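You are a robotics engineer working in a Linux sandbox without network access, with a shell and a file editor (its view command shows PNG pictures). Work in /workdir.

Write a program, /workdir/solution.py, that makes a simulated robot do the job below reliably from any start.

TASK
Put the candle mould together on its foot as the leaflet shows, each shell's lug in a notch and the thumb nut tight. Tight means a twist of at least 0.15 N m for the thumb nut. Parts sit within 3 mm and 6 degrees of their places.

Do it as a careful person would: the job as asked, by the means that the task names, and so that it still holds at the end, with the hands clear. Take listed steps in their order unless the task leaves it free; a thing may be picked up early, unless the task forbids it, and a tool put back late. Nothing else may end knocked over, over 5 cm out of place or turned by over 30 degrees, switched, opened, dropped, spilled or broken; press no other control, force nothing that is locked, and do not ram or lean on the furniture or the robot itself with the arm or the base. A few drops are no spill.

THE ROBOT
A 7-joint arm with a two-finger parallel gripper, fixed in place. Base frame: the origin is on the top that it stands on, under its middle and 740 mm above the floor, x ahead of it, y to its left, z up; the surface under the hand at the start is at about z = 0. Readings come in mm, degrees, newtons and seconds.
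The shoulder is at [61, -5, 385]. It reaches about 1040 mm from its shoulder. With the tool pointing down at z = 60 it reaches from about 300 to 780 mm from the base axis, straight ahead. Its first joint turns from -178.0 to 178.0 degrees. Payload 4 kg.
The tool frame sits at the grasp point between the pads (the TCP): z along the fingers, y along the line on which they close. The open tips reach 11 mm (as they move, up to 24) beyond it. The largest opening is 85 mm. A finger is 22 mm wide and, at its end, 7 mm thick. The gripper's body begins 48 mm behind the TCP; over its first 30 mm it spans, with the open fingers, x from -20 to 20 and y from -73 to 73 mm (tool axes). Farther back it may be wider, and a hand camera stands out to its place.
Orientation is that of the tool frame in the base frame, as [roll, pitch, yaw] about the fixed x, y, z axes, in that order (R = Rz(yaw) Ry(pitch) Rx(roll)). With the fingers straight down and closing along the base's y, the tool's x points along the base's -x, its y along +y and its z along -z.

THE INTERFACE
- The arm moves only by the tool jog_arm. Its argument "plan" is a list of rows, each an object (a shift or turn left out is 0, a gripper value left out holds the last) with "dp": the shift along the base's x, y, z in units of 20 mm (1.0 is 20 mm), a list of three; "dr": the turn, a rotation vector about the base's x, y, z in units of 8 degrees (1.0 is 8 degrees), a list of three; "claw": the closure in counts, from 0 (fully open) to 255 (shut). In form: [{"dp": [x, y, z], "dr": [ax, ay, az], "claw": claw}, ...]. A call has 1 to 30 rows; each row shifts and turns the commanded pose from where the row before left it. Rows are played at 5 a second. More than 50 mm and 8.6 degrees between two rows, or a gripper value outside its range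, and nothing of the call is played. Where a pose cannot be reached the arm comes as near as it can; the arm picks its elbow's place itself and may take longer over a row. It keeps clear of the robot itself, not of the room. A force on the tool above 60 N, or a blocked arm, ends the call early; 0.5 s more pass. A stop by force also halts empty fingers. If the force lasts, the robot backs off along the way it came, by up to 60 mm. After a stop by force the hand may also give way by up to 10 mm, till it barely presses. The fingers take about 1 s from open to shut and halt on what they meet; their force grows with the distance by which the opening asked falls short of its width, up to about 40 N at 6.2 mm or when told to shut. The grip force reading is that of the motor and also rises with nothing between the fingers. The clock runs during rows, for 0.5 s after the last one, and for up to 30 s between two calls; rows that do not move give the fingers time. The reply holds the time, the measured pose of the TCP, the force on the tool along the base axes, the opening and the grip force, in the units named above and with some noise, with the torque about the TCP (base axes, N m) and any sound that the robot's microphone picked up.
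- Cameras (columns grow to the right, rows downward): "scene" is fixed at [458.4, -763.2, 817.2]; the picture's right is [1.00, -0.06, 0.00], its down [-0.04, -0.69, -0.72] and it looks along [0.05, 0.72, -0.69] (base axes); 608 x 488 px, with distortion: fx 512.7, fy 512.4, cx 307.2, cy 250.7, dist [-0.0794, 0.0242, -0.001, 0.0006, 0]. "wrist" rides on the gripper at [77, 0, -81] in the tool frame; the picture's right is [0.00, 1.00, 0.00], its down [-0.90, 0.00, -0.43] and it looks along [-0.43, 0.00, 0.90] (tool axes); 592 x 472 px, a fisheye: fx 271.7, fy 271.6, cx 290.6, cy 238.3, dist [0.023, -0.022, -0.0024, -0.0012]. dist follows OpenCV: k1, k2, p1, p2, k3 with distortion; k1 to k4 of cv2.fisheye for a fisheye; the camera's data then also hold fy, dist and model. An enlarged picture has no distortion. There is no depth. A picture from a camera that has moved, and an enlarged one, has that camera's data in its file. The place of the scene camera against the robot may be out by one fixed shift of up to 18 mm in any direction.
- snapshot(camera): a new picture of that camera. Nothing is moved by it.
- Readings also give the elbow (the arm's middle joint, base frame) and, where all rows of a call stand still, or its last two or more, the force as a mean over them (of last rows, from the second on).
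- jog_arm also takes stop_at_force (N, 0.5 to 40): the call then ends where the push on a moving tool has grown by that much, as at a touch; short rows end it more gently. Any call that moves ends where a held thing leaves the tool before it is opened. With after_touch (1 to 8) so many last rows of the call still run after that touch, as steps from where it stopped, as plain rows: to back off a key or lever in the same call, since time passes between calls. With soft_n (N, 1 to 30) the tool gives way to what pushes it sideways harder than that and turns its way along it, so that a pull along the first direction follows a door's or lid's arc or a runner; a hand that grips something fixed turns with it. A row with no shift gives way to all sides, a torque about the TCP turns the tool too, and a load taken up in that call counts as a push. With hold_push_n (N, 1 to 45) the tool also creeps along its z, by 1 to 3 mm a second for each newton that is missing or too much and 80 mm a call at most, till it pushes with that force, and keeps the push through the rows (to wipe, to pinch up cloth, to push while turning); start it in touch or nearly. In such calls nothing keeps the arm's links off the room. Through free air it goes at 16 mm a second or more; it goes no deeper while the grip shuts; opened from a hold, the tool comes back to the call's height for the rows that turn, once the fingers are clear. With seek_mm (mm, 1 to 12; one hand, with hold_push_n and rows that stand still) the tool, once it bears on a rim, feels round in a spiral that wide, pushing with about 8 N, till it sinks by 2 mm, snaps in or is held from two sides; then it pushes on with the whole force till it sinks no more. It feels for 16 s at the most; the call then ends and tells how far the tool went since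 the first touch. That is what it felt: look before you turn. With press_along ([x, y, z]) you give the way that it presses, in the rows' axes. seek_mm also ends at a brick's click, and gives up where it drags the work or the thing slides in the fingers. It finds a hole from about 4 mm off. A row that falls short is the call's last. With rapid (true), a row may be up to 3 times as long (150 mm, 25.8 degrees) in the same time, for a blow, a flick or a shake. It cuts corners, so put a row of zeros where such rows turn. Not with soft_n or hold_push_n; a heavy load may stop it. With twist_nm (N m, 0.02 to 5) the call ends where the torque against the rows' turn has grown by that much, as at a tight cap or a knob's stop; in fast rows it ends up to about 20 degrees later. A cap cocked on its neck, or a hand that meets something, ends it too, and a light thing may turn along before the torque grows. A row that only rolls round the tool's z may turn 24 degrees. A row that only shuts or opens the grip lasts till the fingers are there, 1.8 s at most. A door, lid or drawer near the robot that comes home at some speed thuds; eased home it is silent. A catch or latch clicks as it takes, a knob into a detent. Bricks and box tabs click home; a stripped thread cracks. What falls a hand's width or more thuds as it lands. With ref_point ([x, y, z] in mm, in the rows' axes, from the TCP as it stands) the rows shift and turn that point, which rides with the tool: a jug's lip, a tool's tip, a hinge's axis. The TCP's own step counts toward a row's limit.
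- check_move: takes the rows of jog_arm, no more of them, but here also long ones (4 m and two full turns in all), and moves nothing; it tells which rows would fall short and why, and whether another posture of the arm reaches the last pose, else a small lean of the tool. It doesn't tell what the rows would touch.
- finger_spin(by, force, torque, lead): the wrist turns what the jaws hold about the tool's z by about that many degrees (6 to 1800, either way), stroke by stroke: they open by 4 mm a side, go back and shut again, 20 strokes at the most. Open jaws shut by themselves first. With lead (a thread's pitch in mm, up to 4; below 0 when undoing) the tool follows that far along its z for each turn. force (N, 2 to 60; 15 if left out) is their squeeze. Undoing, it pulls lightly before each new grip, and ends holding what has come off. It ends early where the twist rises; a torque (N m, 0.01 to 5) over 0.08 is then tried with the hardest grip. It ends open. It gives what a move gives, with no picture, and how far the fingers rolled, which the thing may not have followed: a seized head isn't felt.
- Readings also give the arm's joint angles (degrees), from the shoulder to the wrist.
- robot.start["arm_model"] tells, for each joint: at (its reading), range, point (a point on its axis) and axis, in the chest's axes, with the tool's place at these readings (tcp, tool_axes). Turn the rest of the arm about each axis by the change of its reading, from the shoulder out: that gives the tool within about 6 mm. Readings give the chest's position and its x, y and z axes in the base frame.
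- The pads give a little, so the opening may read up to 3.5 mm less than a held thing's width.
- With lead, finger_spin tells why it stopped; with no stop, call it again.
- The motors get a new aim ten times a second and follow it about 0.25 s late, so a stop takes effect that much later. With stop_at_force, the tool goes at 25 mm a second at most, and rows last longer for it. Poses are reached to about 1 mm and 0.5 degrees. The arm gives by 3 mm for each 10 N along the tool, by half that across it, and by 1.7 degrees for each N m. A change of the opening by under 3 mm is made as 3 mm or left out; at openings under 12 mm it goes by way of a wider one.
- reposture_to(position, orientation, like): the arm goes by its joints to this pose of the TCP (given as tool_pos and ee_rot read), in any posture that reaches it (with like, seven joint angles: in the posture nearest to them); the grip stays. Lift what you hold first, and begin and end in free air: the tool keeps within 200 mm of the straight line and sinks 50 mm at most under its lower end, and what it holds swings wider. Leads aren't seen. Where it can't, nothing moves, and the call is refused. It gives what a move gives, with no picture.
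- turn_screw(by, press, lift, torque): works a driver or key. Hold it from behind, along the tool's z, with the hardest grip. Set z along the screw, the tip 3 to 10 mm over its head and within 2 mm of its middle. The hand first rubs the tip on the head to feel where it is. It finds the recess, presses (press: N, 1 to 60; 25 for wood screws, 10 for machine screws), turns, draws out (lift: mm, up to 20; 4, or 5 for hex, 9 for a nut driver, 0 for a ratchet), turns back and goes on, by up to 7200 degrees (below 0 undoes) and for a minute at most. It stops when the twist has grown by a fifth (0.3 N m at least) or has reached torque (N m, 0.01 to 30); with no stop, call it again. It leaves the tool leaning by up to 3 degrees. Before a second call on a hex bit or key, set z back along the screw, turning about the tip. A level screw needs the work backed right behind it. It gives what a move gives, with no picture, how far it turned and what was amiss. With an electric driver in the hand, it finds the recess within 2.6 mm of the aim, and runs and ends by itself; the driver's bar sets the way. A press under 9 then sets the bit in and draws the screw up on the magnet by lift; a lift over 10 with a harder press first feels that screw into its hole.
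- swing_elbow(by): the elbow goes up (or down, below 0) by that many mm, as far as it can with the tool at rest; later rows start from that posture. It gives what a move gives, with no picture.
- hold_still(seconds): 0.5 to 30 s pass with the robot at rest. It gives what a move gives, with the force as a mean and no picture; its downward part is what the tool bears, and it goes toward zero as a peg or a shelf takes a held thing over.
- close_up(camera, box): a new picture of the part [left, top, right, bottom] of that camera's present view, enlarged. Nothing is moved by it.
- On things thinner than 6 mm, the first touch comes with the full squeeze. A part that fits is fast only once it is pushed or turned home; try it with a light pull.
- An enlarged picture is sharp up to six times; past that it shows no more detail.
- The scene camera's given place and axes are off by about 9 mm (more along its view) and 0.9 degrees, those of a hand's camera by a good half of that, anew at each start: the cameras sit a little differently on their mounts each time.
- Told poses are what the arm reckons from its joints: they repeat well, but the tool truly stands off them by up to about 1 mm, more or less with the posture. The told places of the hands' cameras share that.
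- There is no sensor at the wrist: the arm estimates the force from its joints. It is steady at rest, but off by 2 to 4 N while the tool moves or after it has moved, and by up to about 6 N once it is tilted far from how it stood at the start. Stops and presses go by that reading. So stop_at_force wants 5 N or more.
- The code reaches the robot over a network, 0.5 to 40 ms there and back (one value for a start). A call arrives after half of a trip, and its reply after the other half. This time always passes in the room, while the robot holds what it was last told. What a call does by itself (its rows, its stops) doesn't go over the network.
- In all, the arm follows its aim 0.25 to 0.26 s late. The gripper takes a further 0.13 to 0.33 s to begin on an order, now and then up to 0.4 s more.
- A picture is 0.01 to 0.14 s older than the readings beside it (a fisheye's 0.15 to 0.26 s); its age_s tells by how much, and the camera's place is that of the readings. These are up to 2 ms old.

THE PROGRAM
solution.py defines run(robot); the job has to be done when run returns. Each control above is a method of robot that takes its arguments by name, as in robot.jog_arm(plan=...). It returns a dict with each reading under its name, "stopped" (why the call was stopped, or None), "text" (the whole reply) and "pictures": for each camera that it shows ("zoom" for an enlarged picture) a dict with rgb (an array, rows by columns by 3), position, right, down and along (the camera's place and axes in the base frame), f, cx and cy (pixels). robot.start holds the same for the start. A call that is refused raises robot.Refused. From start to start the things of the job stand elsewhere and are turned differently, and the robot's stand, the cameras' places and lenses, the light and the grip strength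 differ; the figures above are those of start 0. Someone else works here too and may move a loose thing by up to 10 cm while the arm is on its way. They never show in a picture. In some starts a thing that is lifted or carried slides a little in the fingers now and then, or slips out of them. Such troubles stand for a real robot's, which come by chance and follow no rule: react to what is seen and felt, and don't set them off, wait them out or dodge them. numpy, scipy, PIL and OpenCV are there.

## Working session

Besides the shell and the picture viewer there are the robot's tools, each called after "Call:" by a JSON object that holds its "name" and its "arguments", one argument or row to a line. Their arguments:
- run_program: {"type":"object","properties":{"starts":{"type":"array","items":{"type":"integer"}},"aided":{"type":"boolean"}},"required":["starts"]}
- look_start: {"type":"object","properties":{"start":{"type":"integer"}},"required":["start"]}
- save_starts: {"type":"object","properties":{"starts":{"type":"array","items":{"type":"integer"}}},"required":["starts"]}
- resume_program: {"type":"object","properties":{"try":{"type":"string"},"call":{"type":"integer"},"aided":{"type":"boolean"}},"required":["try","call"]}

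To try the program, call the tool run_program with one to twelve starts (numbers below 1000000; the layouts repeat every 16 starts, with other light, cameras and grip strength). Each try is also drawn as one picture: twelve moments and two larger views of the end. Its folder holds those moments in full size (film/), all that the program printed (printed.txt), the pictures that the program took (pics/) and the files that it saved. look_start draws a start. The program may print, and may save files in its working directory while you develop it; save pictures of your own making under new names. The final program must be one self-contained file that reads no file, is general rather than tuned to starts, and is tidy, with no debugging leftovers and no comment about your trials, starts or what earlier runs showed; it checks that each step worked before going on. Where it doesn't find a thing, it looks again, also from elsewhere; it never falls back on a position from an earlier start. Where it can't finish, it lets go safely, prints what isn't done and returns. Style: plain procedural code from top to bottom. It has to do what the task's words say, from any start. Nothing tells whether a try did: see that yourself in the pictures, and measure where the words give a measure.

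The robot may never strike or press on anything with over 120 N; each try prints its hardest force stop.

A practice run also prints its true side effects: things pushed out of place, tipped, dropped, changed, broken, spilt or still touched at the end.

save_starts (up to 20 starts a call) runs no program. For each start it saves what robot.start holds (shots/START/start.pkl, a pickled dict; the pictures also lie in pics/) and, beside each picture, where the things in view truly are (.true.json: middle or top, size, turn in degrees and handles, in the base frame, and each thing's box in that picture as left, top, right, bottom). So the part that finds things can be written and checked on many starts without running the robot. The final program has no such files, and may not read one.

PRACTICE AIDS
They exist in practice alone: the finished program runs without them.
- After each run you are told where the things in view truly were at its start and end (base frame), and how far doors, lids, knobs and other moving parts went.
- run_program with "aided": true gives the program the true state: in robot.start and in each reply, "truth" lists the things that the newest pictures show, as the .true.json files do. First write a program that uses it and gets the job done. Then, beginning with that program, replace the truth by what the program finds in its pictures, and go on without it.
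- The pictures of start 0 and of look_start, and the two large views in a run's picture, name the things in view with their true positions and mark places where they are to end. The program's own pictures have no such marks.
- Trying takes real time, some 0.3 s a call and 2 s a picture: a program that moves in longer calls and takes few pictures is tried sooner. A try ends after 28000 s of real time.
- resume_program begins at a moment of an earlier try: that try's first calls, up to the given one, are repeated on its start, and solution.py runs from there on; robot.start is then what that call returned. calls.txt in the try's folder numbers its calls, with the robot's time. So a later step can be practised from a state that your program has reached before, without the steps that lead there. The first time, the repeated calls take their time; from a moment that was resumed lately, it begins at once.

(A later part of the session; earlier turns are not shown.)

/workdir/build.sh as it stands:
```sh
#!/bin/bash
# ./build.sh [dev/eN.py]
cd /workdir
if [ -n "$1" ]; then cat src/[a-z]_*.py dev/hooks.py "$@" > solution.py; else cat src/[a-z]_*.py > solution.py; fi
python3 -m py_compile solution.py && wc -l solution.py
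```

```bash
cd /workdir; cat src/h_plan.py src/i_see.py
```

```text
# ---------------------------------------------------------------- planning grasps

def bodies(name, pose):
    """A thing as simple obstacles."""
    margin = 0.3 if name in STATE["fitted"] else 3.0
    if name == "foot":
        return [block(pose, (-58, -58, 0), (58, 58, 13.6), 2, name), post(pose, 31, 0, SOCKET_TOP, 0.5, name),
                post(pose, 2.5, 0, ROD_TIP, 3, name)]
    if name == "wick bar":
        return [block(pose, (-36, -9, 0), (36, 9, 9), margin, name)]
    if name in PARTS:
        return [post(pose, *step, margin, name, SHAPES[name]["half"]) for step in PARTS[name]["hull"]]
    if name == "leaflet":
        return [block(pose @ shift(y=-96) @ rot_x(-28), (-210, -2, 0), (210, 4, 302), 12, name),
                block(pose, (-210, -96, 0), (210, 96, 4), 4, name)]
    if "peg" in name:
        return [post(pose, 19, 0, 8, 1.5, name)]
    return [block(pose, (-105, -100, 0), (105, 100, 5), -0.5, "table")] + [block(pose, *rim, 1, name) for rim in TRAY_RIMS]


def obstacles(*left_out):
    """All that is in the way; while a part or the foot is missing, that is all the room just over the table."""
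    left_out += STATE["held"][:1] if STATE["held"] else ()
    found = own_stand() + [table_top(STATE["level"] - 0.5)] + STATE["clutter"]
    for name, pose in STATE["places"].items():
        if name not in left_out:
            found += bodies(name, pose)
    if set(SHAPES) - set(STATE["places"]) - STATE["absent"]:
        found.append(dict(table_top(118 if "foot" in STATE["places"] else ROD_TIP + 5), name="unknown"))
    return found


def floor_at(spot):
    """Height of the table, the tray or the foot's plate under a spot."""
    tops = [(name == "foot" and (np.abs(local) < 57).all()) * 13.6 + (name.startswith("tray") and (np.abs(local) < (103, 98)).all()) * 5
            for name, pose in STATE["places"].items() for local in [carry(inverse(pose), spot)[:2]]]
    return STATE["level"] + max(tops)


def rest_poses(name, spot, rest, step=15):
    """The poses, all round, in which a part lies at that angle with its middle over a spot."""
    shape = SHAPES[name]
    pose = rot_x(rest) if name == "wick bar" else rot_y(rest)
    middle = carry(pose, shape["middle"])
    pose = shift(-middle[0], -middle[1], -carry(pose, shape["edges"][:, :3])[:, 2].min()) @ pose
    span = 180 if name == "wick bar" else 360 if "shell" in name or rest % 180 else 1
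    return [shift(spot[0], spot[1], floor_at(spot)) @ rot_z(turn) @ pose for turn in range(0, span, step)]


def twins(name, pose):
    """The poses in which the part looks the same as in this one, as far as they matter for a grasp."""
    step = 360 if "shell" in name else 180 if name == "wick bar" else 15
    if step == 15 and abs(pose[2, 2]) < 0.5:
        pose, step = pose @ rot_z(heading(pose[2])), 180
    return np.array([pose @ rot_z(angle) for angle in range(0, 360, step)])


def pad_drop(tilt):
    """How far a pad's lowest corner lies under the point at which it grips."""
    return 11 * abs(np.sin(np.radians(tilt))) + 9 * abs(np.cos(np.radians(tilt)))


def grasp_pose(height, tilt, width, turn=0.0, aside=(0, 0)):
    """Tool pose in a part's frame that grips at that height and that far beside its axis, 9 mm from the pads' tips."""
    return shift(*aside, height) @ rot_z(turn) @ rot_y(tilt) @ DOWN @ shift(z=9 - tip_reach(width - 2))


def grasps(name):
    """Ways to hold a part, the plainest first; final marks those with which it may be fitted."""
    part, found = PARTS[name], []

    def add(height, tilt, width=part["width"], turn=0.0, aside=(0, 0), cost=0.0, final=True):
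        slant = wrapped(tilt, 180) if abs(tilt) > 90 else tilt
        found.append({"tool": grasp_pose(height, tilt, width, turn, aside), "tilt": tilt, "width": width, "final": final,
                      "open": min(width + 16, 85), "shut": width - (16 if name == "plug" else 10),
                      "slack": 0.0, "cost": cost + abs(slant) / 30 + 1.5 * (slant < 0)})

    for tilt in (0, 15, 30, 45, 58, 64, 70, -15, -25, -35):
        height = part["grip"] + pad_drop(tilt)
        add(height, tilt, final=name != "thumb nut" or tilt == 0)
        if "shell" in name:
            add(height, tilt, turn=180)
        if name == "wick bar":
            add(height, tilt, 72, 90, aside=(0, 6 * (tilt == 70)), cost=2)
        if 180 in part["rests"]:
            top = SHAPES[name]["high"]
            add(top[2] - 2.5 - pad_drop(tilt), 180 + tilt, 2 * top[0], final=False)
    if "shell" in name:
        add(99, 90, turn=180)
        for turn, way in ((0, 1), (180, -1)):
            add(part["grip"] + 9, 0, turn=turn, aside=(7, 0), cost=0.3)
            for tilt in (70, 90, 110, 125):
                add(97, way * tilt, turn=turn, aside=(2.5 + pad_drop(tilt - 90), 0), final=False)
                add(97, -way * tilt, turn=turn, aside=(2, 0), final=False)
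            for tilt, side in ((25, 1), (25, -1), (-25, 1), (-25, -1)):
                add(101, tilt, 39.2, turn + 45 * side, (8.1, 3.4 * side), cost=2, final=False)
    return sorted(found, key=lambda grasp: grasp["cost"])


def seat_poses(name):
    """The poses in which a part may end."""
    seat = STATE["places"]["foot"] @ shift(z=PARTS[name]["seat"])
    if name == "first shell":
        return np.array([seat, seat @ rot_z(180)])
    if name == "second shell":
        taken = STATE["places"]["first shell"][:3, 0] @ seat[:3, 0] > 0
        return np.array([seat @ rot_z(180 if taken else 0)])
    return twins(name, seat)


def from_rod(pose):
    """How far a pose lies beside the foot's rod."""
    return float(np.linalg.norm(pose[:2, 3] - STATE["places"]["foot"][:2, 3]))


def lifting_stops(hand, sideways=False, part=None):
    """Shifts that lead from a grasp out into free air: upwards, first sideways, or to take a part off the rod."""
    back = -hand[:3, 2] * [1, 1, 0]
    rise = max(135 - hand[2, 3], 55)
    if part is not None and from_rod(part) < 20:
        return np.array([[0, 0, 0], [0, 0, 10], [0, 0, 28], [0, 0, max(ROD_TIP + 20 - part[2, 3], 55)]])
    if sideways:
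        return np.array([[0, 0, 0], [0, 0, 10], 90 * unit(back) + [0, 0, 22], 110 * unit(back) + [0, 0, rise]])
    return np.array([[0, 0, 0], [0, 0, 10], [0, 0, 28], 60 * back + [0, 0, rise]])


def fitting_stops(name, seat, hand):
    """Shifts from a part's seat: where it is let go, lined up, over the rod, and two from which to look."""
    part = PARTS[name]
    out = 4 * seat[:3, 0] if "shell" in name else np.zeros(3)
    above = ROD_TIP + 8 - part["seat"]
    stops = [[0, 0, 7.5 if name == "plug" else 0], out + [0, 0, part["entry"] - part["seat"]], out + [0, 0, above]]
    tip = carry(STATE["places"]["foot"], [0, 0, ROD_TIP])
    for side in (45, -45):
        look = tip - carry(hand, [35, side, 120])
        stops.append([look[0], look[1], max(look[2], above + 4)])
    return np.array(stops, float)


def open_ways(hands, parts, stops, hand_groups, part_groups, around):
    """Postures in which the hand and the part can run through the stops.

    Gives for each the index of its pose, its joints at the last stop and its cost.
    """
    ground = [body for body in around if body["name"] == "table"]
    rest = [body for body in around if body["name"] != "table"]
    index = np.flatnonzero(clearance(shifted(hands, stops[:, 0]), hand_groups, ground, 1.0) >= 0)
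    gaps = np.full(len(hands), 10.0)
    for leg in range(stops.shape[1] - 1):
        way = stops[:, leg + 1] - stops[:, leg]
        for share in np.linspace(0, 1, 2 + int(np.linalg.norm(way, axis=1).max() / 12))[min(leg, 1):]:
            offsets = (stops[:, leg] + share * way)[index]
            gaps[index] = np.minimum(gaps[index], clearance(shifted(hands[index], offsets), hand_groups, rest, 10.0))
            if part_groups and leg > 1:
                gaps[index] = np.minimum(gaps[index], 2 + clearance(shifted(parts[index], offsets), part_groups, rest))
            index = index[gaps[index] >= 0]
    if not len(index):
        return index, np.zeros((0, 7)), np.zeros(0)
    which, joints = postures(shifted(hands[index], stops[index, 0]))
    index, cost = index[which], np.zeros(len(which))
    for leg in range(stops.shape[1]):
        if len(index):
            joints = follow(joints, shifted(hands[index], stops[index, leg]), 5)
            good = joint_room(joints) > 2
            good[good] = arm_clearance(joints[good], around) > 0
            index, joints, cost = index[good], joints[good], np.maximum(cost[good], strain(joints[good]))
    return index, joints, cost + (10 - gaps[index]) / 4


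def grasp_points(name, grasp, on_foot):
    """Points of the open hand and the shut pads; on the foot, the pads on a shell may brush the other one."""
    pads = [] if on_foot and "shell" in name else hand_points(grasp["width"])[0:6:5]
    return [(points, radius - grasp["slack"]) for points, radius in hand_points(grasp["open"]) + pads]


def picking_ways(name, poses, grasp):
    """Ways to take the part from, or set it down in, any of these poses."""
    hands = poses @ grasp["tool"]
    styles = [(k, sideways) for k, hand in enumerate(hands) for sideways in (False, True)
              if hand[2, 2] < 0.05 and (not sideways or hand[2, 2] > -0.92)]
    if not styles:
        return []
    index = np.array([k for k, _ in styles])
    stops = np.array([lifting_stops(hands[k], sideways, poses[k]) for k, sideways in styles])
    on_foot = from_rod(poses[0]) < 20
    part_groups = [] if on_foot else [(SHAPES[name]["edges"][::8, :3], 0.0)]
    found = open_ways(hands[index], poses[index], stops, grasp_points(name, grasp, on_foot), part_groups, obstacles(name))
    return [{"part": poses[index[k]], "stops": stops[k], "joints": joints, "cost": cost + styles[k][1]}
            for k, joints, cost in zip(*found)]


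def fitting_ways(name, grasp):
    """Ways to bring the part to its seat on the foot."""
    seats = seat_poses(name)
    hands = seats @ grasp["tool"]
    stops = np.array([fitting_stops(name, seat, hand) for seat, hand in zip(seats, hands)])
    found = open_ways(hands, seats, stops, grasp_points(name, grasp, True), [], obstacles(name))
    return [{"part": seats[k], "stops": stops[k], "joints": joints, "cost": cost} for k, joints, cost in zip(*found)]


def best_pair(picks, drops):
    """The cheapest pick and drop that go together, and their cost."""
    starts, ends = (np.array([way["joints"] for way in ways]) for ways in (picks, drops))
    cost = (np.array([way["cost"] for way in picks])[:, None] + np.array([way["cost"] for way in drops])
            + distance(starts, joints_now())[:, None] + distance(starts[:, None], ends[None]))
    first, second = np.unravel_index(cost.argmin(), cost.shape)
    return cost[first, second], picks[first], drops[second]


def free_spots(name):
    """Places on the bare table with much room round them, within easy reach."""
    cells = GROUND[::5, ::5][cv2.erode(STATE["top"].astype(np.uint8), np.ones((45, 45)))[::5, ::5] > 0]
    cells = cells[(np.abs(np.hypot(cells[:, 0], cells[:, 1]) - 500) < 130) & (cells[:, 0] > 0)]
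    around = [body for body in obstacles(name) if body["name"] != "table"]
    room = np.min([gap_to(body, cells + [0, 0, height]) for body in around for height in (5, 70)], 0)
    room[[floor_at(cell) > STATE["level"] for cell in cells]] -= 20
    worth = np.minimum(room, 110) - np.linalg.norm(cells[:, :2] - hand_pose()[:2, 3], axis=1) / 15
    spots = []
    while len(spots) < 4 and room.max(initial=0) > 45:
        spots.append(cells[np.where(room > 45, worth, -np.inf).argmax()])
        room[np.linalg.norm(cells - spots[-1], axis=1) < 120] = 0
    return spots


def resting_ways(name, grasp, rest, spots):
    """Ways to lay the part down at that angle on one of the spots; on its side, its top is to face the robot."""
    poses = [twin for spot in spots for pose in rest_poses(name, spot, rest, 30) for twin in twins(name, shift(z=0.7) @ pose)
             if rest % 180 == 0 or pose[:3, 2] @ unit(spot) < -0.3]
    return picking_ways(name, np.array(poses), grasp) if poses else []


def best_plan(name, rest=None):
    """The best way to take a part and fit it, or to lay it down at that angle; None if there is none."""
    spots = [] if rest is None else free_spots(name)
    best = None
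    for grasp in grasps(name):
        if (rest is None and not grasp["final"]) or (best and best["cost"] < grasp["cost"] + 3):
            continue
        picks = picking_ways(name, twins(name, STATE["places"][name]), grasp)
        drops = picks and (fitting_ways(name, grasp) if rest is None else resting_ways(name, grasp, rest, spots))
        if drops:
            cost, pick, drop = best_pair(picks, drops)
            if not best or cost + grasp["cost"] < best["cost"]:
                best = {"cost": cost + grasp["cost"], "grasp": grasp, "pick": pick, "drop": drop, "rest": rest}
    return best


def next_plan(name, due=True):
    """A plan that fits a part which is due or, failing that, one that lays it down where it is easier to take."""
    rests = [rest for rest in PARTS[name]["rests"] if 0 <= rest < lean(STATE["places"][name]) + 20]
    return next(filter(None, (best_plan(name, rest) for rest in [None] * due + rests)), None)


def plan_for_room(name):
    """The nearest loose part, which may be in this one's way, and a plan that lays it down elsewhere."""
    places = STATE["places"]
    apart = {other: np.linalg.norm(places[other][:3, 3] - places[name][:3, 3])
             for other in PARTS if other != name and other in places and other not in STATE["fitted"]}
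    for other in sorted(apart, key=apart.get):
        plan = apart[other] < 220 and next_plan(other, False)
        if plan:
            return other, plan
    return name, None


def move_foot(pose):
    """Notes a new pose for the foot, and so for all that is fitted on it."""
    change = pose @ inverse(STATE["places"]["foot"])
    for name in ["foot"] + STATE["fitted"]:
        STATE["places"][name] = change @ STATE["places"][name]


def foot_is_handy(name):
    """Whether the part that is due can be fitted, and the nut turned, with the foot where it stands."""
    hands = seat_poses("thumb nut") @ grasps("thumb nut")[0]["tool"]
    return (clearance(hands, hand_points(45), obstacles("foot", *PARTS)).min() > 0
            and all(any(fitting_ways(part, grasp) for grasp in grasps(part) if grasp["final"])
                    for part in (name, "thumb nut")))


def handy_shifts(name):
    """Short free ways along the table that take the foot to where it is handy, the best first."""
    foot = STATE["places"]["foot"]
    around = [body for body in obstacles("foot", *STATE["fitted"]) if body["name"] != "table"]
    plate = patch(58, 58, rim=1)[::3] + [0, 0, 6]
    ways = [span * rot_z(bearing)[:3, 0] for span in (45, 75, 105, 140) for bearing in range(0, 360, 30)]
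    for way in sorted(ways, key=lambda way: abs(np.linalg.norm(foot[:3, 3] + way) - 400) + 0.7 * np.linalg.norm(way)):
        path = shifted(np.tile(foot, (8, 1, 1)), np.linspace(way / 8, way, 8))
        columns, rows = np.round(cell_of(carry(path[-1], 1.3 * plate))).astype(int).T
        if STATE["top"][rows, columns].all() and clearance(path, [(plate, 0.0)], around).min() >= 0:
            move_foot(path[-1])
            handy = foot_is_handy(name)
            move_foot(foot)
            if handy:
                yield way


def plan_for_foot(name):
    """A grasp of the foot's socket, its stops and posture, and a way to a handy place along the closing line."""
    middle, groups = shift(*STATE["places"]["foot"][:3, 3]), hand_points(80)
    for way in handy_shifts(name):
        hands = np.array([middle @ grasp_pose(17 + pad_drop(tilt), tilt, 62, heading(way) + turn)
                          for tilt in (50, 58, 64, 70) for turn in (80, 90, 100, -80, -90, -100)])
        stops = np.array([lifting_stops(hand) for hand in hands])
        index, joints, cost = open_ways(hands, hands, stops, groups, [], obstacles())
        onward = np.concatenate([stops[:, :1], stops + way], 1)
        free = np.isin(index, open_ways(hands, hands, onward, groups, [], obstacles("foot", *STATE["fitted"]))[0])
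        if free.any():
            best = np.argmin(np.where(free, cost + distance(joints, joints_now()), np.inf))
            return hands[index[best]], stops[index[best]], joints[best], way
    return None


def order_shells():
    """Names the two shells so that they go in with the least trouble."""
    places, costs = STATE["places"], []
    pair = places["first shell"], places["second shell"]
    for order in (pair, pair[::-1]):
        places["first shell"], places["second shell"] = order
        first = best_plan("first shell")
        places["first shell"] = first["drop"]["part"] if first else seat_poses("first shell")[0]
        STATE["fitted"].append("first shell")
        costs.append(sum(plan["cost"] if plan else 30 for plan in (first, best_plan("second shell"))))
        STATE["fitted"].pop()
    places["first shell"], places["second shell"] = pair if costs[0] <= costs[1] else pair[::-1]


# ---------------------------------------------------------------- measuring

def blockers_for(name, here):
    """The other parts near a place, which may hide some of the named one there."""
    held = STATE["held"][0] if STATE["held"] else None
    return [(SHAPES[other], pose) for other, pose in STATE["places"].items()
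            if other not in (name, held) and other in SHAPES and np.linalg.norm(pose[:3, 3] - here) < 220]


def corners(name, pose):
    low, high = SHAPES[name]["low"], SHAPES[name]["high"]
    return carry(pose, np.stack(np.meshgrid(*zip(low, high)), -1).reshape(-1, 3))


def zoom_on_foot(margin=8.0):
    marks = [[0, 0, ROD_TIP], [45, 0, 13], [-45, 0, 13], [0, 45, 13], [0, -45, 13]]
    return zoom_on(carry(STATE["places"]["foot"], marks), margin)


def measure_foot(views):
    """Refits the foot, with all that is on it, if the views show it near its noted pose; gives how well they do."""
    shape, foot = SHAPES["foot"], STATE["places"]["foot"]
    blockers, slack = blockers_for("foot", foot[:3, 3]), (3, 3, 1, 0.15, 0.15, 1)
    fits = [refine(shape, foot, views, slack, 1.5, blockers)]
    if fits[0][1] < 0.4:
        starts = [foot @ rot_z(turn) for turn in (0, -5, 5)]
        fits.append(best_fit(shape, starts, views, slack[:5] + (3,), 14, blockers, 0.25))
    pose, score = best_of(fits)
    trace("foot", [f[1] for f in fits], pose[:3, 3] - foot[:3, 3], heading(pose[:3, 0]), "tip", carry(pose, [0, 0, ROD_TIP]))
    if score < 0.28:
        return 0.0
    move_foot(pose)
    return score


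def foot_in_view(view, reach):
    """The foot's pose as this one view alone tells it, and how well it fits."""
    camera = camera_of(view)
    way = unit(carry(STATE["places"]["foot"], [0, 0, 40]) - camera[:3, 3])
    across = unit(np.cross(way, camera[:3, 1]))
    starts = best_shifts(SHAPES["foot"], STATE["places"]["foot"], [view], reach,
                         axes=np.c_[across, np.cross(way, across)], count=3)
    return best_of(refine(SHAPES["foot"], start, [view], (15, 15, 15, 0.7, 0.7, 3), 3.0, finest=0.35) for start, _ in starts)


def align_mount(sights):
    """Sets the camera's mount and the foot's pose so that all sights of the foot agree."""
    marks = np.array([[0, 0, ROD_TIP], [0, 0, 90], [40, 0, 22], [-40, 0, 22], [0, 40, 22], [0, -40, 22]])
    foot = STATE["places"]["foot"]

    def unpack(x):
        return MOUNT @ shift(*x[:3]) @ spin(x[3:6]), foot @ shift(*x[6:9]) @ rot_z(x[9])

    def misses(x):
        mount, pose = unpack(x)
        rays = [unit(carry(inverse(view["hand"] @ mount) @ pose, marks)) - unit(carry(seen, marks)) for view, seen in sights]
        return np.r_[np.ravel(rays) / 0.002, x[:3] / 6, x[3:6] / 0.6, (pose[2, 3] - 0.3) / 0.4]

    STATE["mount"], STATE["places"]["foot"] = unpack(least_squares(misses, np.zeros(10), loss="soft_l1").x)


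def polish_mount(views):
    """Refines the camera's mount and the foot's pose together on the views' edges; gives the share met."""
    shape = SHAPES["foot"]
    for width in (1.0, 0.6, 0.4, 0.25):
        foot = STATE["places"]["foot"]
        match = gather(shape, foot, views, 2.5 * width, ())
        jacobian = np.c_[match["by_pose"], match["by_mount"]]
        step = solve_step(match, jacobian, (3, 3, 0.01, 0.01, 0.01, 2, 2, 2, 2, 0.3, 0.3, 0.3), [width] * 6)
        STATE["places"]["foot"] = nudged(foot, step[:6], carry(foot, shape["middle"]))
        STATE["mount"] = STATE["mount"] @ shift(*step[6:9]) @ spin(step[9:])
    return float(agreement(match, jacobian @ step, 0.25)[0].mean())


def calibrate(guess):
    """Looks at the foot from several sides, and so finds it and how the camera sits on the hand."""
    STATE["places"]["foot"], sights, misses = guess, [], 0
    for span, slant, side in ((330, 15, 0), (300, 40, 90), (250, 50, 120), (240, 50, 180), (330, 45, 215),
                              (250, 46, 270), (230, 25, 340)):
        point = carry(STATE["places"]["foot"], [0, 0, 80])
        if misses > 1 or not go_to_look(point, [span], [slant], heading(point) + side + np.arange(-40, 41, 10), 20.0):
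            continue
        for view in zoom_on_foot(25):
            pose, score = foot_in_view(view, 30 if len(sights) < 3 else 12)
            trace("calibration view", span, slant, side, score, pose[:3, 3])
            misses = 0 if score > 0.3 else misses + 1
            if not misses:
                sights.append((view, inverse(camera_of(view)) @ pose))
                align_mount(sights)
    views = [view for view, _ in sights]
    if misses > 1 or len(views) < 3 or polish_mount(views) < 0.3:
        del STATE["places"]["foot"]
        STATE["mount"] = MOUNT
        return False
    foot = STATE["places"]["foot"]
    fits = [refine(SHAPES["foot"], foot @ rot_z(turn), views, (0.3, 0.3, 0.1, 0.01, 0.01, 1), 0.5) for turn in (0, 90)]
    STATE["places"]["foot"] = best_of(fits)[0]
    STATE["level"] = STATE["places"]["foot"][2, 3]
    trace("calibrated", [f[1] for f in fits], STATE["mount"][:3, 3], turn_between(MOUNT, STATE["mount"]), STATE["places"]["foot"][:3, 3], heading(STATE["places"]["foot"][:3, 0]))
    return True
```

```bash
cd /workdir; cat src/j_map.py src/k_find.py; cat dev/hooks.py dev/e7.py dev/nospin.py dev/tr.sh dev/s1.py
```

```text
# ---------------------------------------------------------------- the table seen from above

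STEP = 4.0
GROUND = np.stack(np.meshgrid(np.arange(-320, 1000, STEP), np.arange(-760, 760, STEP), [0.0]), -1)[:, :, 0]

# Middle and half width of the hue, then the ranges of saturation and of brightness.
COLOURS = {"bluish": (199, 25, 0.12, 0.6, 0.2, 9), "table": (199, 12, 0.15, 0.5, 0.15, 9),
           "white": (0, 180, 0, 0.15, 0.5, 9), "dark": (0, 180, 0, 0.2, 0.08, 0.42), "wood": (37, 10, 0.2, 0.7, 0.3, 9),
           "cloth": (336, 20, 0.2, 0.9, 0.2, 9), "plug": (7, 10, 0.5, 1, 0.25, 9), "blue band": (224, 15, 0.42, 1, 0.1, 9),
           "yellow band": (53, 12, 0.3, 1, 0.3, 9), "collar": (120, 36, 0.25, 1, 0.12, 9),
           "wick bar": (23, 8, 0.35, 1, 0.2, 9), "thumb nut": (47, 15, 0.35, 1, 0.15, 9)}
TABLE_TINT = np.array([0.82, 1.04, 1.14])


def coloured(view, colour):
    """Which pixels have that colour; "odd" asks for sharp edges and for all that is neither table nor tray."""
    if colour == "odd":
        across, down = slopes(view, 1.0)
        busy = cv2.dilate(np.clip(np.sqrt((across ** 2 + down ** 2).sum(2)) - 0.7, 0, 1), np.ones((3, 3)))
        return np.maximum(busy, 1 - coloured(view, "table") - coloured(view, "white"))
    balanced = cv2.GaussianBlur(view["rgb"], (0, 0), 0.7) * np.float32(STATE["balance"] / 255)
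    hue, purity, value = cv2.split(cv2.cvtColor(balanced, cv2.COLOR_RGB2HSV))
    middle, half, *bounds = COLOURS[colour]
    return ((np.abs(wrapped(hue - middle)) <= half) & (purity >= bounds[0]) & (purity <= bounds[1])
            & (value >= bounds[2]) & (value <= bounds[3])).astype(np.float32)


def balance_colours(views):
    """Takes out the camera's colour cast by the table's known tint."""
    pixels = np.vstack([view["rgb"][coloured(view, "bluish") > 0] for view in views]).astype(np.float32)
    if len(pixels):
        STATE["balance"] = TABLE_TINT / np.median(pixels / pixels.mean(1, keepdims=True), 0)


def colour_share(views, colour, points):
    """The share of the points that have that colour, in the view where it is greatest."""
    shares = [0.0]
    for view in views:
        pixels = to_pixels(view, carry(inverse(camera_of(view)), points))
        columns, rows = np.round(pixels[in_frame(view, pixels)]).astype(int).T
        shares.append(coloured(view, colour)[rows, columns].sum() / len(points))
    return float(max(shares))


def cell_of(points):
    return (np.asarray(points)[..., :2] - GROUND[0, 0, :2]) / STEP


def hull_points(body, margin):
    """Corners of a block or a post, grown by a margin."""
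    if "radius" in body:
        angle = np.linspace(-np.pi, np.pi, 13) / (2 if body["cut"] else 1)
        rim = np.c_[np.cos(angle), np.sin(angle)] * (body["radius"] + margin) - [margin * body["cut"], 0]
        local = np.vstack([np.c_[rim, np.full(13, height)] for height in body["span"]])
    else:
        local = body["middle"] + (body["half"] + margin) * (2 * np.indices((2, 2, 2)).reshape(3, -1).T - 1)
    return carry(inverse(body["back"]), local)


def ground_pixels(view):
    """Where the view shows each cell of the table's plane, and how sharply."""
    local = carry(inverse(camera_of(view)), GROUND)
    pixels = to_pixels(view, local).astype(np.float32)
    sharpness = np.clip(camera_of(view)[2, 3] / np.linalg.norm(local, axis=-1), 0, 1) ** 3
    return pixels, (in_frame(view, pixels) * sharpness).astype(np.float32)


def ground_layer(view, colour):
    """The view's pixels of a colour as they lie in the table's plane."""
    return cv2.remap(cv2.GaussianBlur(coloured(view, colour), (0, 0), 1.0), ground_pixels(view)[0], None, cv2.INTER_LINEAR)


def open_ground(view, margin):
    """How well the view sees each cell of the table's plane past the fingers and the known bodies."""
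    eye = camera_of(view)[:3, 3]
    weight = ground_pixels(view)[1]
    hulls = [hull_points(block(view["hand"] @ place, -half, half, 0), margin) for place, half in hand_boxes(view["width"])[:12]]
    hulls += [hull_points(body, margin) for body in obstacles() if body["name"] not in ("table", "unknown", "cloth")]
    for points in hulls:
        scale = eye[2] / np.maximum(eye[2] - points[:, 2:], 5.0)
        cv2.fillConvexPoly(weight, cv2.convexHull(np.round(cell_of(eye + (points - eye) * scale)).astype(np.int32)), 0)
    if "leaflet" in STATE["places"]:
        weight *= STATE["top"]
    if STATE["clutter"]:
        weight *= cv2.dilate(cv2.blur(ground_layer(view, "cloth"), (3, 3)), np.ones((7, 7))) < 0.7
    return weight


def at_height(view, layer, height):
    """A layer of the table's plane as it lies in a plane that much higher."""
    eye = camera_of(view)[:3, 3]
    scale = eye[2] / max(eye[2] - height, 20)
    return cv2.warpAffine(layer, np.c_[scale * np.eye(2), (1 - scale) * cell_of(eye)], layer.shape[::-1],
                          flags=cv2.INTER_LINEAR | cv2.WARP_INVERSE_MAP)


def shares_of(views, margin, colour, heights, unseen=0.0):
    """For each height and cell, the share of the views that show the colour at that height over the cell."""
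    total = np.full((len(heights),) + GROUND.shape[:2], 0.1, np.float32)
    seen = total * unseen
    for view in views:
        weight = open_ground(view, margin)
        layer = weight * ground_layer(view, colour)
        seen += np.array([at_height(view, layer, height) for height in heights])
        total += np.array([at_height(view, weight, height) for height in heights])
    return seen / total


def peaks_of(score, apart, count):
    """Rows and columns of a layer's highest peaks."""
    rows, columns = np.nonzero((score == ndimage.maximum_filter(score, int(2 * apart / STEP) + 1)) & (score > 0))
    return [(rows[k], columns[k]) for k in np.argsort(-score[rows, columns])[:count]]


def map_table(views):
    """Notes how far the table's top reaches."""
    blue = cv2.erode((shares_of(views, 15, "table", [0])[0] > 0.5).astype(np.uint8), np.ones((5, 5)))
    labels, _ = ndimage.label(blue)
    large = np.bincount(labels.ravel())[labels] > 200
    top = np.zeros(blue.shape, np.uint8)
    if (blue & large).any():
        cv2.fillConvexPoly(top, cv2.convexHull(cv2.findNonZero(blue & large)), 1)
    STATE["top"] = cv2.dilate(top, np.ones((5, 5))) > 0


def patch(half_x, half_y, y=0.0, rim=1000.0):
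    """Points that fill a rectangle, or only a rim of it."""
    points = np.stack(np.meshgrid(np.arange(-half_x, half_x + 1, 2.0), np.arange(-half_y, half_y + 1, 2.0), [0]), -1).reshape(-1, 3)
    return points[(np.abs(points[:, :2]) > [half_x - rim, half_y - rim]).any(1)] + [0, y, 0]


# What large things look like from above: colour, height, weight and where, and the turn after which they repeat.
PATTERNS = {
    "leaflet": ([(colour, z, weight, patch(206, 4, 0.53 * z - 96)) for z in (14, 130, 250)
                 for colour, weight in (("white", 0.2), ("table", -0.5))]
                + [("table", 0, 0.3, patch(210, 8, -108)),
                   ("table", 0, 0.3, patch(232, 50, -46)[np.abs(patch(232, 50)[:, 0]) > 214])], 360),
    "foot": ([("dark", 13, 1.0, patch(54, 54, rim=24)), ("dark", 13, -1.0, patch(80, 80, rim=18))], 90),
    "tray": ([("white", 5, 0.7, patch(96, 92, rim=50)), ("table", 0, 0.3, patch(124, 120, rim=14)),
              ("white", 5, -0.5, patch(124, 120, rim=14))], 90),
}


def pattern_spots(kind, views, count):
    """The likeliest poses of a large thing, each with how well the colours agree."""
    marks, period = PATTERNS[kind]
    layers = [shares_of(views, 10, colour, [height], 0.3)[0] for colour, height, _, _ in marks]
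    turns = np.arange(0, period, 3.0)
    best, which = np.full(GROUND.shape[:2], -9.0), np.zeros(GROUND.shape[:2])
    for turn in turns:
        score = 0
        for layer, (_, _, weight, points) in zip(layers, marks):
            cells = np.round(carry(rot_z(turn), points)[:, :2] / STEP).astype(int)
            half = np.abs(cells).max()
            kernel = np.zeros((2 * half + 1, 2 * half + 1), np.float32)
            np.add.at(kernel, (half + cells[:, 1], half + cells[:, 0]), weight / len(cells))
            score = score + cv2.filter2D(layer, -1, kernel)
        best, which = np.maximum(best, score), np.where(score > best, turn, which)
    return [(shift(*GROUND[cell]) @ rot_z(which[cell]), best[cell]) for cell in peaks_of(best * STATE["top"], 80, count)]


def map_cloth(views):
    """Notes the room that cloth on the table takes up, as a field of distances to it."""
    STATE["clutter"] = []
    solid = shares_of(views, 6, "cloth", np.arange(4, 124, 8)).T > 0.65
    solid &= ndimage.binary_opening(solid[..., :3].any(-1) & STATE["top"].T, np.ones((5, 5)))[..., None]
    if solid.sum() > 300:
        solid = np.maximum.accumulate(solid[..., ::-1], -1)[..., ::-1]
        cells = np.argwhere(solid.any(-1))
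        (x0, y0), (x1, y1) = cells.min(0), cells.max(0) + 1
        room = np.pad(~solid[x0:x1, y0:y1], ((10, 10), (10, 10), (0, 5)), constant_values=True)
        cell = np.array([STEP, STEP, 8.0])
        STATE["clutter"] = [{"name": "cloth", "back": inverse(shift(*GROUND[y0, x0] + [-10, -10, 0.5] * cell)), "cell": cell,
                             "field": ndimage.distance_transform_edt(room, cell), "margin": 4.0}]


def part_spots(name, views, count):
    """The likeliest places on the table for a part that none of the known things accounts for."""
    if "shell" in name:
        score = shares_of(views, 5, "odd", (5, 55, 105), 0.2).sum(0)
    else:
        score = shares_of(views, 5, name, [SHAPES[name]["middle"][2] + 4])[0]
        score += shares_of(views, 5, "odd", [12])[0] * (0.5 if name == "thumb nut" else 0.02)
    size = min(SHAPES[name]["reach"], 25)
    score = cv2.GaussianBlur(score * STATE["top"], (0, 0), 0.85 * size / STEP)
    trace(name, "spots", [(GROUND[cell][:2], score[cell]) for cell in peaks_of(score, size, count)])
    return [GROUND[cell] for cell in peaks_of(score, size, count) if score[cell] > 0.03]


# ---------------------------------------------------------------- finding the things

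def survey(attempt):
    """Pictures of all the table from high above; each attempt takes them from other places."""
    here = hand_pose()
    move_to(shift(z=max(min(390 - here[2, 3], 200), 0)) @ here, 200)
    around = own_stand() + [table_top(300)] if "leaflet" not in STATE["places"] else obstacles()
    views = []
    bearings = np.linspace(75, -110, 6) + (0, 18, -18)[attempt % 3]
    for bearing in bearings if heading(here[:3, 3]) > -20 else bearings[::-1]:
        over = rot_z(bearing) @ shift((470, 580, 400)[attempt % 3], 0, 390)
        joints = postures(np.array([over @ rot_z(side) @ DOWN @ shift(x=-77) for side in (90, -90)]))[1]
        joints = joints[arm_clearance(joints, around) > 0]
        if len(joints) and travel(joints[np.argmin(strain(joints) + distance(joints, joints_now()))], around):
            views.append(snapshot())
    return views


def find_large(kind, views, least):
    """Poses of the large things of a kind whose colours agree at least that well, the best first."""
    spots = pattern_spots(kind, views, 3)
    trace(kind, [(pose[:2, 3], heading(pose[:3, 0]), likeness) for pose, likeness in spots])
    return [shift(z=STATE["level"]) @ pose for pose, likeness in spots if likeness > least]


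def find_leaflet(views):
    """Notes how far the table reaches and where the leaflet stands on it."""
    STATE["places"].pop("leaflet", None)
    map_table(views)
    for pose in find_large("leaflet", views, 0.45)[:1]:
        STATE["places"]["leaflet"] = pose


def measure_tray(name, spot):
    """Notes the pose of a tray near a spot, if there is one, and the round pegs on it."""
    views = []
    for _ in range(2):
        views += closer_view(spot[:3, 3], 130, views)
    starts = [fit for turn in (0, 90) for fit in best_shifts(TRAY, spot @ rot_z(turn), views, 12, count=5)]
    fits = [refine(TRAY, start, views, (3, 3, 0.1, 0.01, 0.01, 2), 2.0, finest=0.5) for start, _ in starts]
    rim, disc = patch(103, 98, rim=1.5) + [0, 0, 9], patch(13, 13, rim=4) + [0, 0, 8]
    tray, score = best_of((pose, score + colour_share(views, "wood", carry(pose, rim))) for pose, score in fits)
    trace(name, score, tray[:3, 3], heading(tray[:3, 0]))
    if score > 0.6:
        STATE["places"][name] = tray
        for turn in (0, 90, 180, 270):
            peg = tray @ rot_z(turn) @ shift(50, 50, 5)
            trace("  peg", colour_share(views, "wood", carry(peg, disc)))
            if colour_share(views, "wood", carry(peg, disc)) > 0.6:
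                STATE["places"][f"peg {turn} of {name}"] = peg


def inspect(name, spot):
    """Looks closely at a spot from two sides; gives the pose of the part there, or None if it is not there."""
    shape, views = SHAPES[name], []
    for _ in range(2):
        views += closer_view(np.r_[spot[:2], shape["middle"][2]], shape["reach"] + 30, views)
    blockers = blockers_for(name, spot)
    ring = [spot] + [spot + 26 * rot_z(turn)[:3, 0] for turn in range(0, 360, 60) if "shell" in name]
    rests = PARTS[name]["rests"] + ((20, 40) if "shell" not in name else ())
    best = None, 0.38
    for rest, spots in [(0, [spot])] + [(rest, ring) for rest in rests if rest or len(ring) > 1]:
        starts = [pose for middle in spots for pose in rest_poses(name, middle, rest, 15 if rest in (0, 95.4, -90) else 20)]
        level = best_fit(shape, starts, views, (4, 4, 1.5, 0.1, 0.1, 8), 18, blockers)
        loose, score = refine(shape, level[0], views, (3, 3, 3, 10, 10, 10), 3.0, blockers, finest=0.3)
        trace("inspect", name, spot[:2], rest, len(spots), level[1], level[0][:3, 3], heading(level[0][:3, 0]), "loose", score, lean(loose))
        best = best_of([best, level, (loose, score - 0.08)])
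        if best[1] > (0.5 if "shell" in name else 0.62):
            break
    return best[0]


def find_part(name, views):
    """Notes where a part lies; tells whether it was at any of the places that the views suggest."""
    for spot in part_spots(name, views, 4):
        STATE["tag"] = name + " %.0f %.0f" % tuple(spot[:2])
        pose = inspect(name, spot)
        if pose is not None:
            STATE["places"][name] = pose
            return True
    return False


def views_round(spot):
    """Two wide pictures of the table round a spot."""
    views = []
    for _ in range(2):
        if go_to_look(np.r_[spot[:2], 0], (340, 400), (10, 25), np.arange(0, 360, 30), 12.0, views, True):
            views.append(snapshot())
    return views


def search(name):
    """Looks for a part, first round where it was last seen and then all over the table."""
    if name in STATE["lost"] and find_part(name, views_round(carry(STATE["lost"][name], SHAPES[name]["middle"]))):
        return True
    return any(find_part(name, survey(attempt)) for attempt in (1, 2, 0))


def find_missing(needed):
    """Looks for the parts that have been lost from sight; tells whether the needed one is known then."""
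    for name in PARTS:
        if name not in STATE["places"] and (name == needed or name not in STATE["absent"]) and not search(name):
            STATE["absent"].add(name)
    return needed in STATE["places"]


def find_foot_again():
    """Looks for the foot once it has been moved; tells whether it was found."""
    places = STATE["places"]
    old = places["foot"]
    get_clear()
    for attempt in range(4):
        mould = {name: places.pop(name) for name in ["foot"] + STATE["fitted"]}
        spots, views = find_large("foot", survey(attempt) if attempt else views_round(old[:3, 3]), 0.3)[:1], []
        for spot in spots * 2:
            views += closer_view(spot[:3, 3] + [0, 0, 70], 100, views)
        places.update(mould)
        for spot in spots:
            turn = wrapped(heading(spot[:3, 0]) - heading(old[:3, 0]), 90)
            fits = []
            for angle in (turn, turn - np.copysign(90, turn)):
                move_foot(shift(*spot[:2, 3], old[2, 3]) @ rot_z(heading(old[:3, 0]) + angle))
                score = measure_foot(views)
                fits.append((places["foot"], score * (1 - abs(angle) / 1200)))
            pose, score = best_of(fits)
            move_foot(pose if score else old)
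            if score:
                return True
    return False


def learn_scene():
    """Finds what is on the table; tells whether the foot is among it."""
    places, views = STATE["places"], []
    for attempt in (0, 0, 1, 2):
        STATE["tag"] = "survey"
        views = survey(attempt) + (views if attempt else [])
        balance_colours(views)
        find_leaflet(views)
        STATE["tag"] = "cal"
        if ("leaflet" in places or attempt == 2) and any(calibrate(foot) for foot in find_large("foot", views, 0.35)):
            break
    else:
        return False
    find_leaflet(views)
    map_cloth(views)
    STATE["tag"] = "tray"
    for number, spot in enumerate(find_large("tray", views, 0.5)):
        measure_tray(f"tray {number}", spot)
    for name in sorted(PARTS, key=lambda name: ("shell" in name) + 2 * (name == "thumb nut")):
        find_part(name, views)
    return True

import pickle as _pk, time as _tm
import sys as _sys, resource as _rs
_TR=_sys.stdout if 'OFFLINE' in globals() else open('trace.txt','w')
_LOG=[]; _T0=_tm.process_time()
def _r(x):
    if isinstance(x,(np.ndarray,float,np.floating)): return np.round(x,2).tolist()
    if isinstance(x,(list,tuple)): return [_r(y) for y in x]
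    return x
def trace(*a):
    print('[%.0f c%d cpu%.0f]'%(STATE['reading']['time'],STATE.get('calls',0),_tm.process_time()-_T0),*[_r(x) for x in a],file=_TR,flush=True)
_call=call
def call(name,**k):
    r=_call(name,**k); STATE['calls']=STATE.get('calls',0)+1
    if r.get('stopped'): trace('STOPPED',name,r['stopped'])
    if 'sound' in r or 'heard' in r.get('text',''): trace('TEXT',[l for l in r['text'].split('\n') if 'sound' in l or 'heard' in l])
    return r
def keep_view(view):
    _log({'pic':{k:v for k,v in view.items() if k not in('blockers','slopes','layers')},'tag':STATE.get('tag',''),'pos':STATE['reading']['tool_pos'],'rot':STATE['reading']['ee_rot'],'q':STATE['reading']['joint angles'],'mount':STATE['mount'].copy(),'t':STATE['reading']['time'],'places':dict(STATE['places']),'held':STATE['held'],'calls':STATE.get('calls',0)})
def _log(e):
    with open('views.pkl','ab') as f: _pk.dump(e,f)
def save_log(): pass
def save_state(tag):
    _pk.dump({k:v for k,v in STATE.items() if k not in('robot','hand points','lens','reading','slopes')},open('state_%s.pkl'%tag,'wb')); trace('saved',tag)
def begin(robot):
    STATE.clear(); STATE.update(robot=robot,reading=robot.start,held=None,bias=np.zeros(6),mount=MOUNT.copy(),places={},fitted=[],clutter=[],level=0.0,top=None,balance=np.ones(3),slopes=[],lost={},absent=set(),grasp=None)
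    if 'wrist' in robot.start.get('pictures',{}) and 'arm_model' in robot.start: STATE['lens']=robot.start['pictures']['wrist']; read_arm(robot.start)
def truth_pose(t): return shift(t['centre'][0],t['centre'][1],t['foot_top_z'][0])@rot_z(t['yaw'])
_NAMES={'mould foot':'foot','seal plug':'plug','wide blue band':'blue band','narrow yellow band':'yellow band','pouring collar':'collar','wick bar':'wick bar','thumb nut':'thumb nut','candle mould leaflet':'leaflet'}
def truth_world(truth):
    P=STATE['places']
    for t in truth:
        n=t['name']
        if 'size' not in t: STATE['clutter'].append(post(shift(*t['centre'][:2]),110,0,110,0,'shirt')); continue
        if n=='mould shell': P['second shell' if 'first shell' in P else 'first shell']=truth_pose(t)@shift(-15)
        elif 'tray' in n: P['tray 2' if 'tray 1' in P else 'tray 1']=truth_pose(t)
        elif n in _NAMES: P[_NAMES[n]]=truth_pose(t)
        else: print('unknown',t)

_learn=learn_scene
def learn_scene():
    r=_learn(); save_state('found'); return r
_assemble=assemble
def assemble(name):
    r=_assemble(name); save_state(name.replace(' ','_') if r else 'failed'); return r
_print=print
def print(*a,**k):
    if 'file' not in k: trace('PRINT',*a)
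    _print(*a,**k)

def run_down(): return True
def tighten():
    over_nut(); get_clear(); gap_under_nut(); return True
#!/bin/bash
# tr.sh RUN START [from-regex] [to-regex]
awk -v a="${3:-saved found}" -v b="${4:-NEVER}" '$0~a{f=1} f{print} f&&$0~b{exit}' /workdir/runs/$1_start$2/trace.txt | sed 's/STOPPED jog_arm stopped in row \([0-9]*\): the force on the tool changed.*/STOPF \1/; s/stopped in row \([0-9]*\): the force on the tool changed.*/SF/; s/; the commanded pose.*//; s/ cpu[0-9]*\]/]/; s/, / /g; s/ None$//' | cut -c1-${W:-170}
import re,sys,glob,ast
import numpy as np
run=sys.argv[1]
for d in sorted(glob.glob('/workdir/runs/%s_start*'%run),key=lambda x:int(x.split('start')[1])):
    out=[];first=True;n=0
    for l in open(d+'/trace.txt'):
        t=l.split()[0][1:]
        if 'gripped' in l: first=True; g=l.split('gripped')[1].split()[:2]
        m=re.search(r'in hand (.*?) ([\d.]+) (\[.*?\]) (\[.*?\]) w ([\d.]+)',l)
        if m:
            n+=1
            a,b=np.array(ast.literal_eval(m[3])),np.array(ast.literal_eval(m[4]))
            if np.linalg.norm(a)>(2.5 if first else 1.5) or np.linalg.norm(b)>2: out.append('%s %s%s %s %s s%s'%(t,m[1],'*' if first else '',a.round(1).tolist(),b.round(1).tolist(),m[2]))
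            first=False
        if 'LOST' in l: out.append(t+' LOST')
    print(d.split('/')[-1],n,'|'.join(out).replace(', ',' '))
```

```bash
cd /workdir; cp -r src bak/src_311145; ./build.sh dev/e7.py dev/nospin.py
```

```text
2218 solution.py
```

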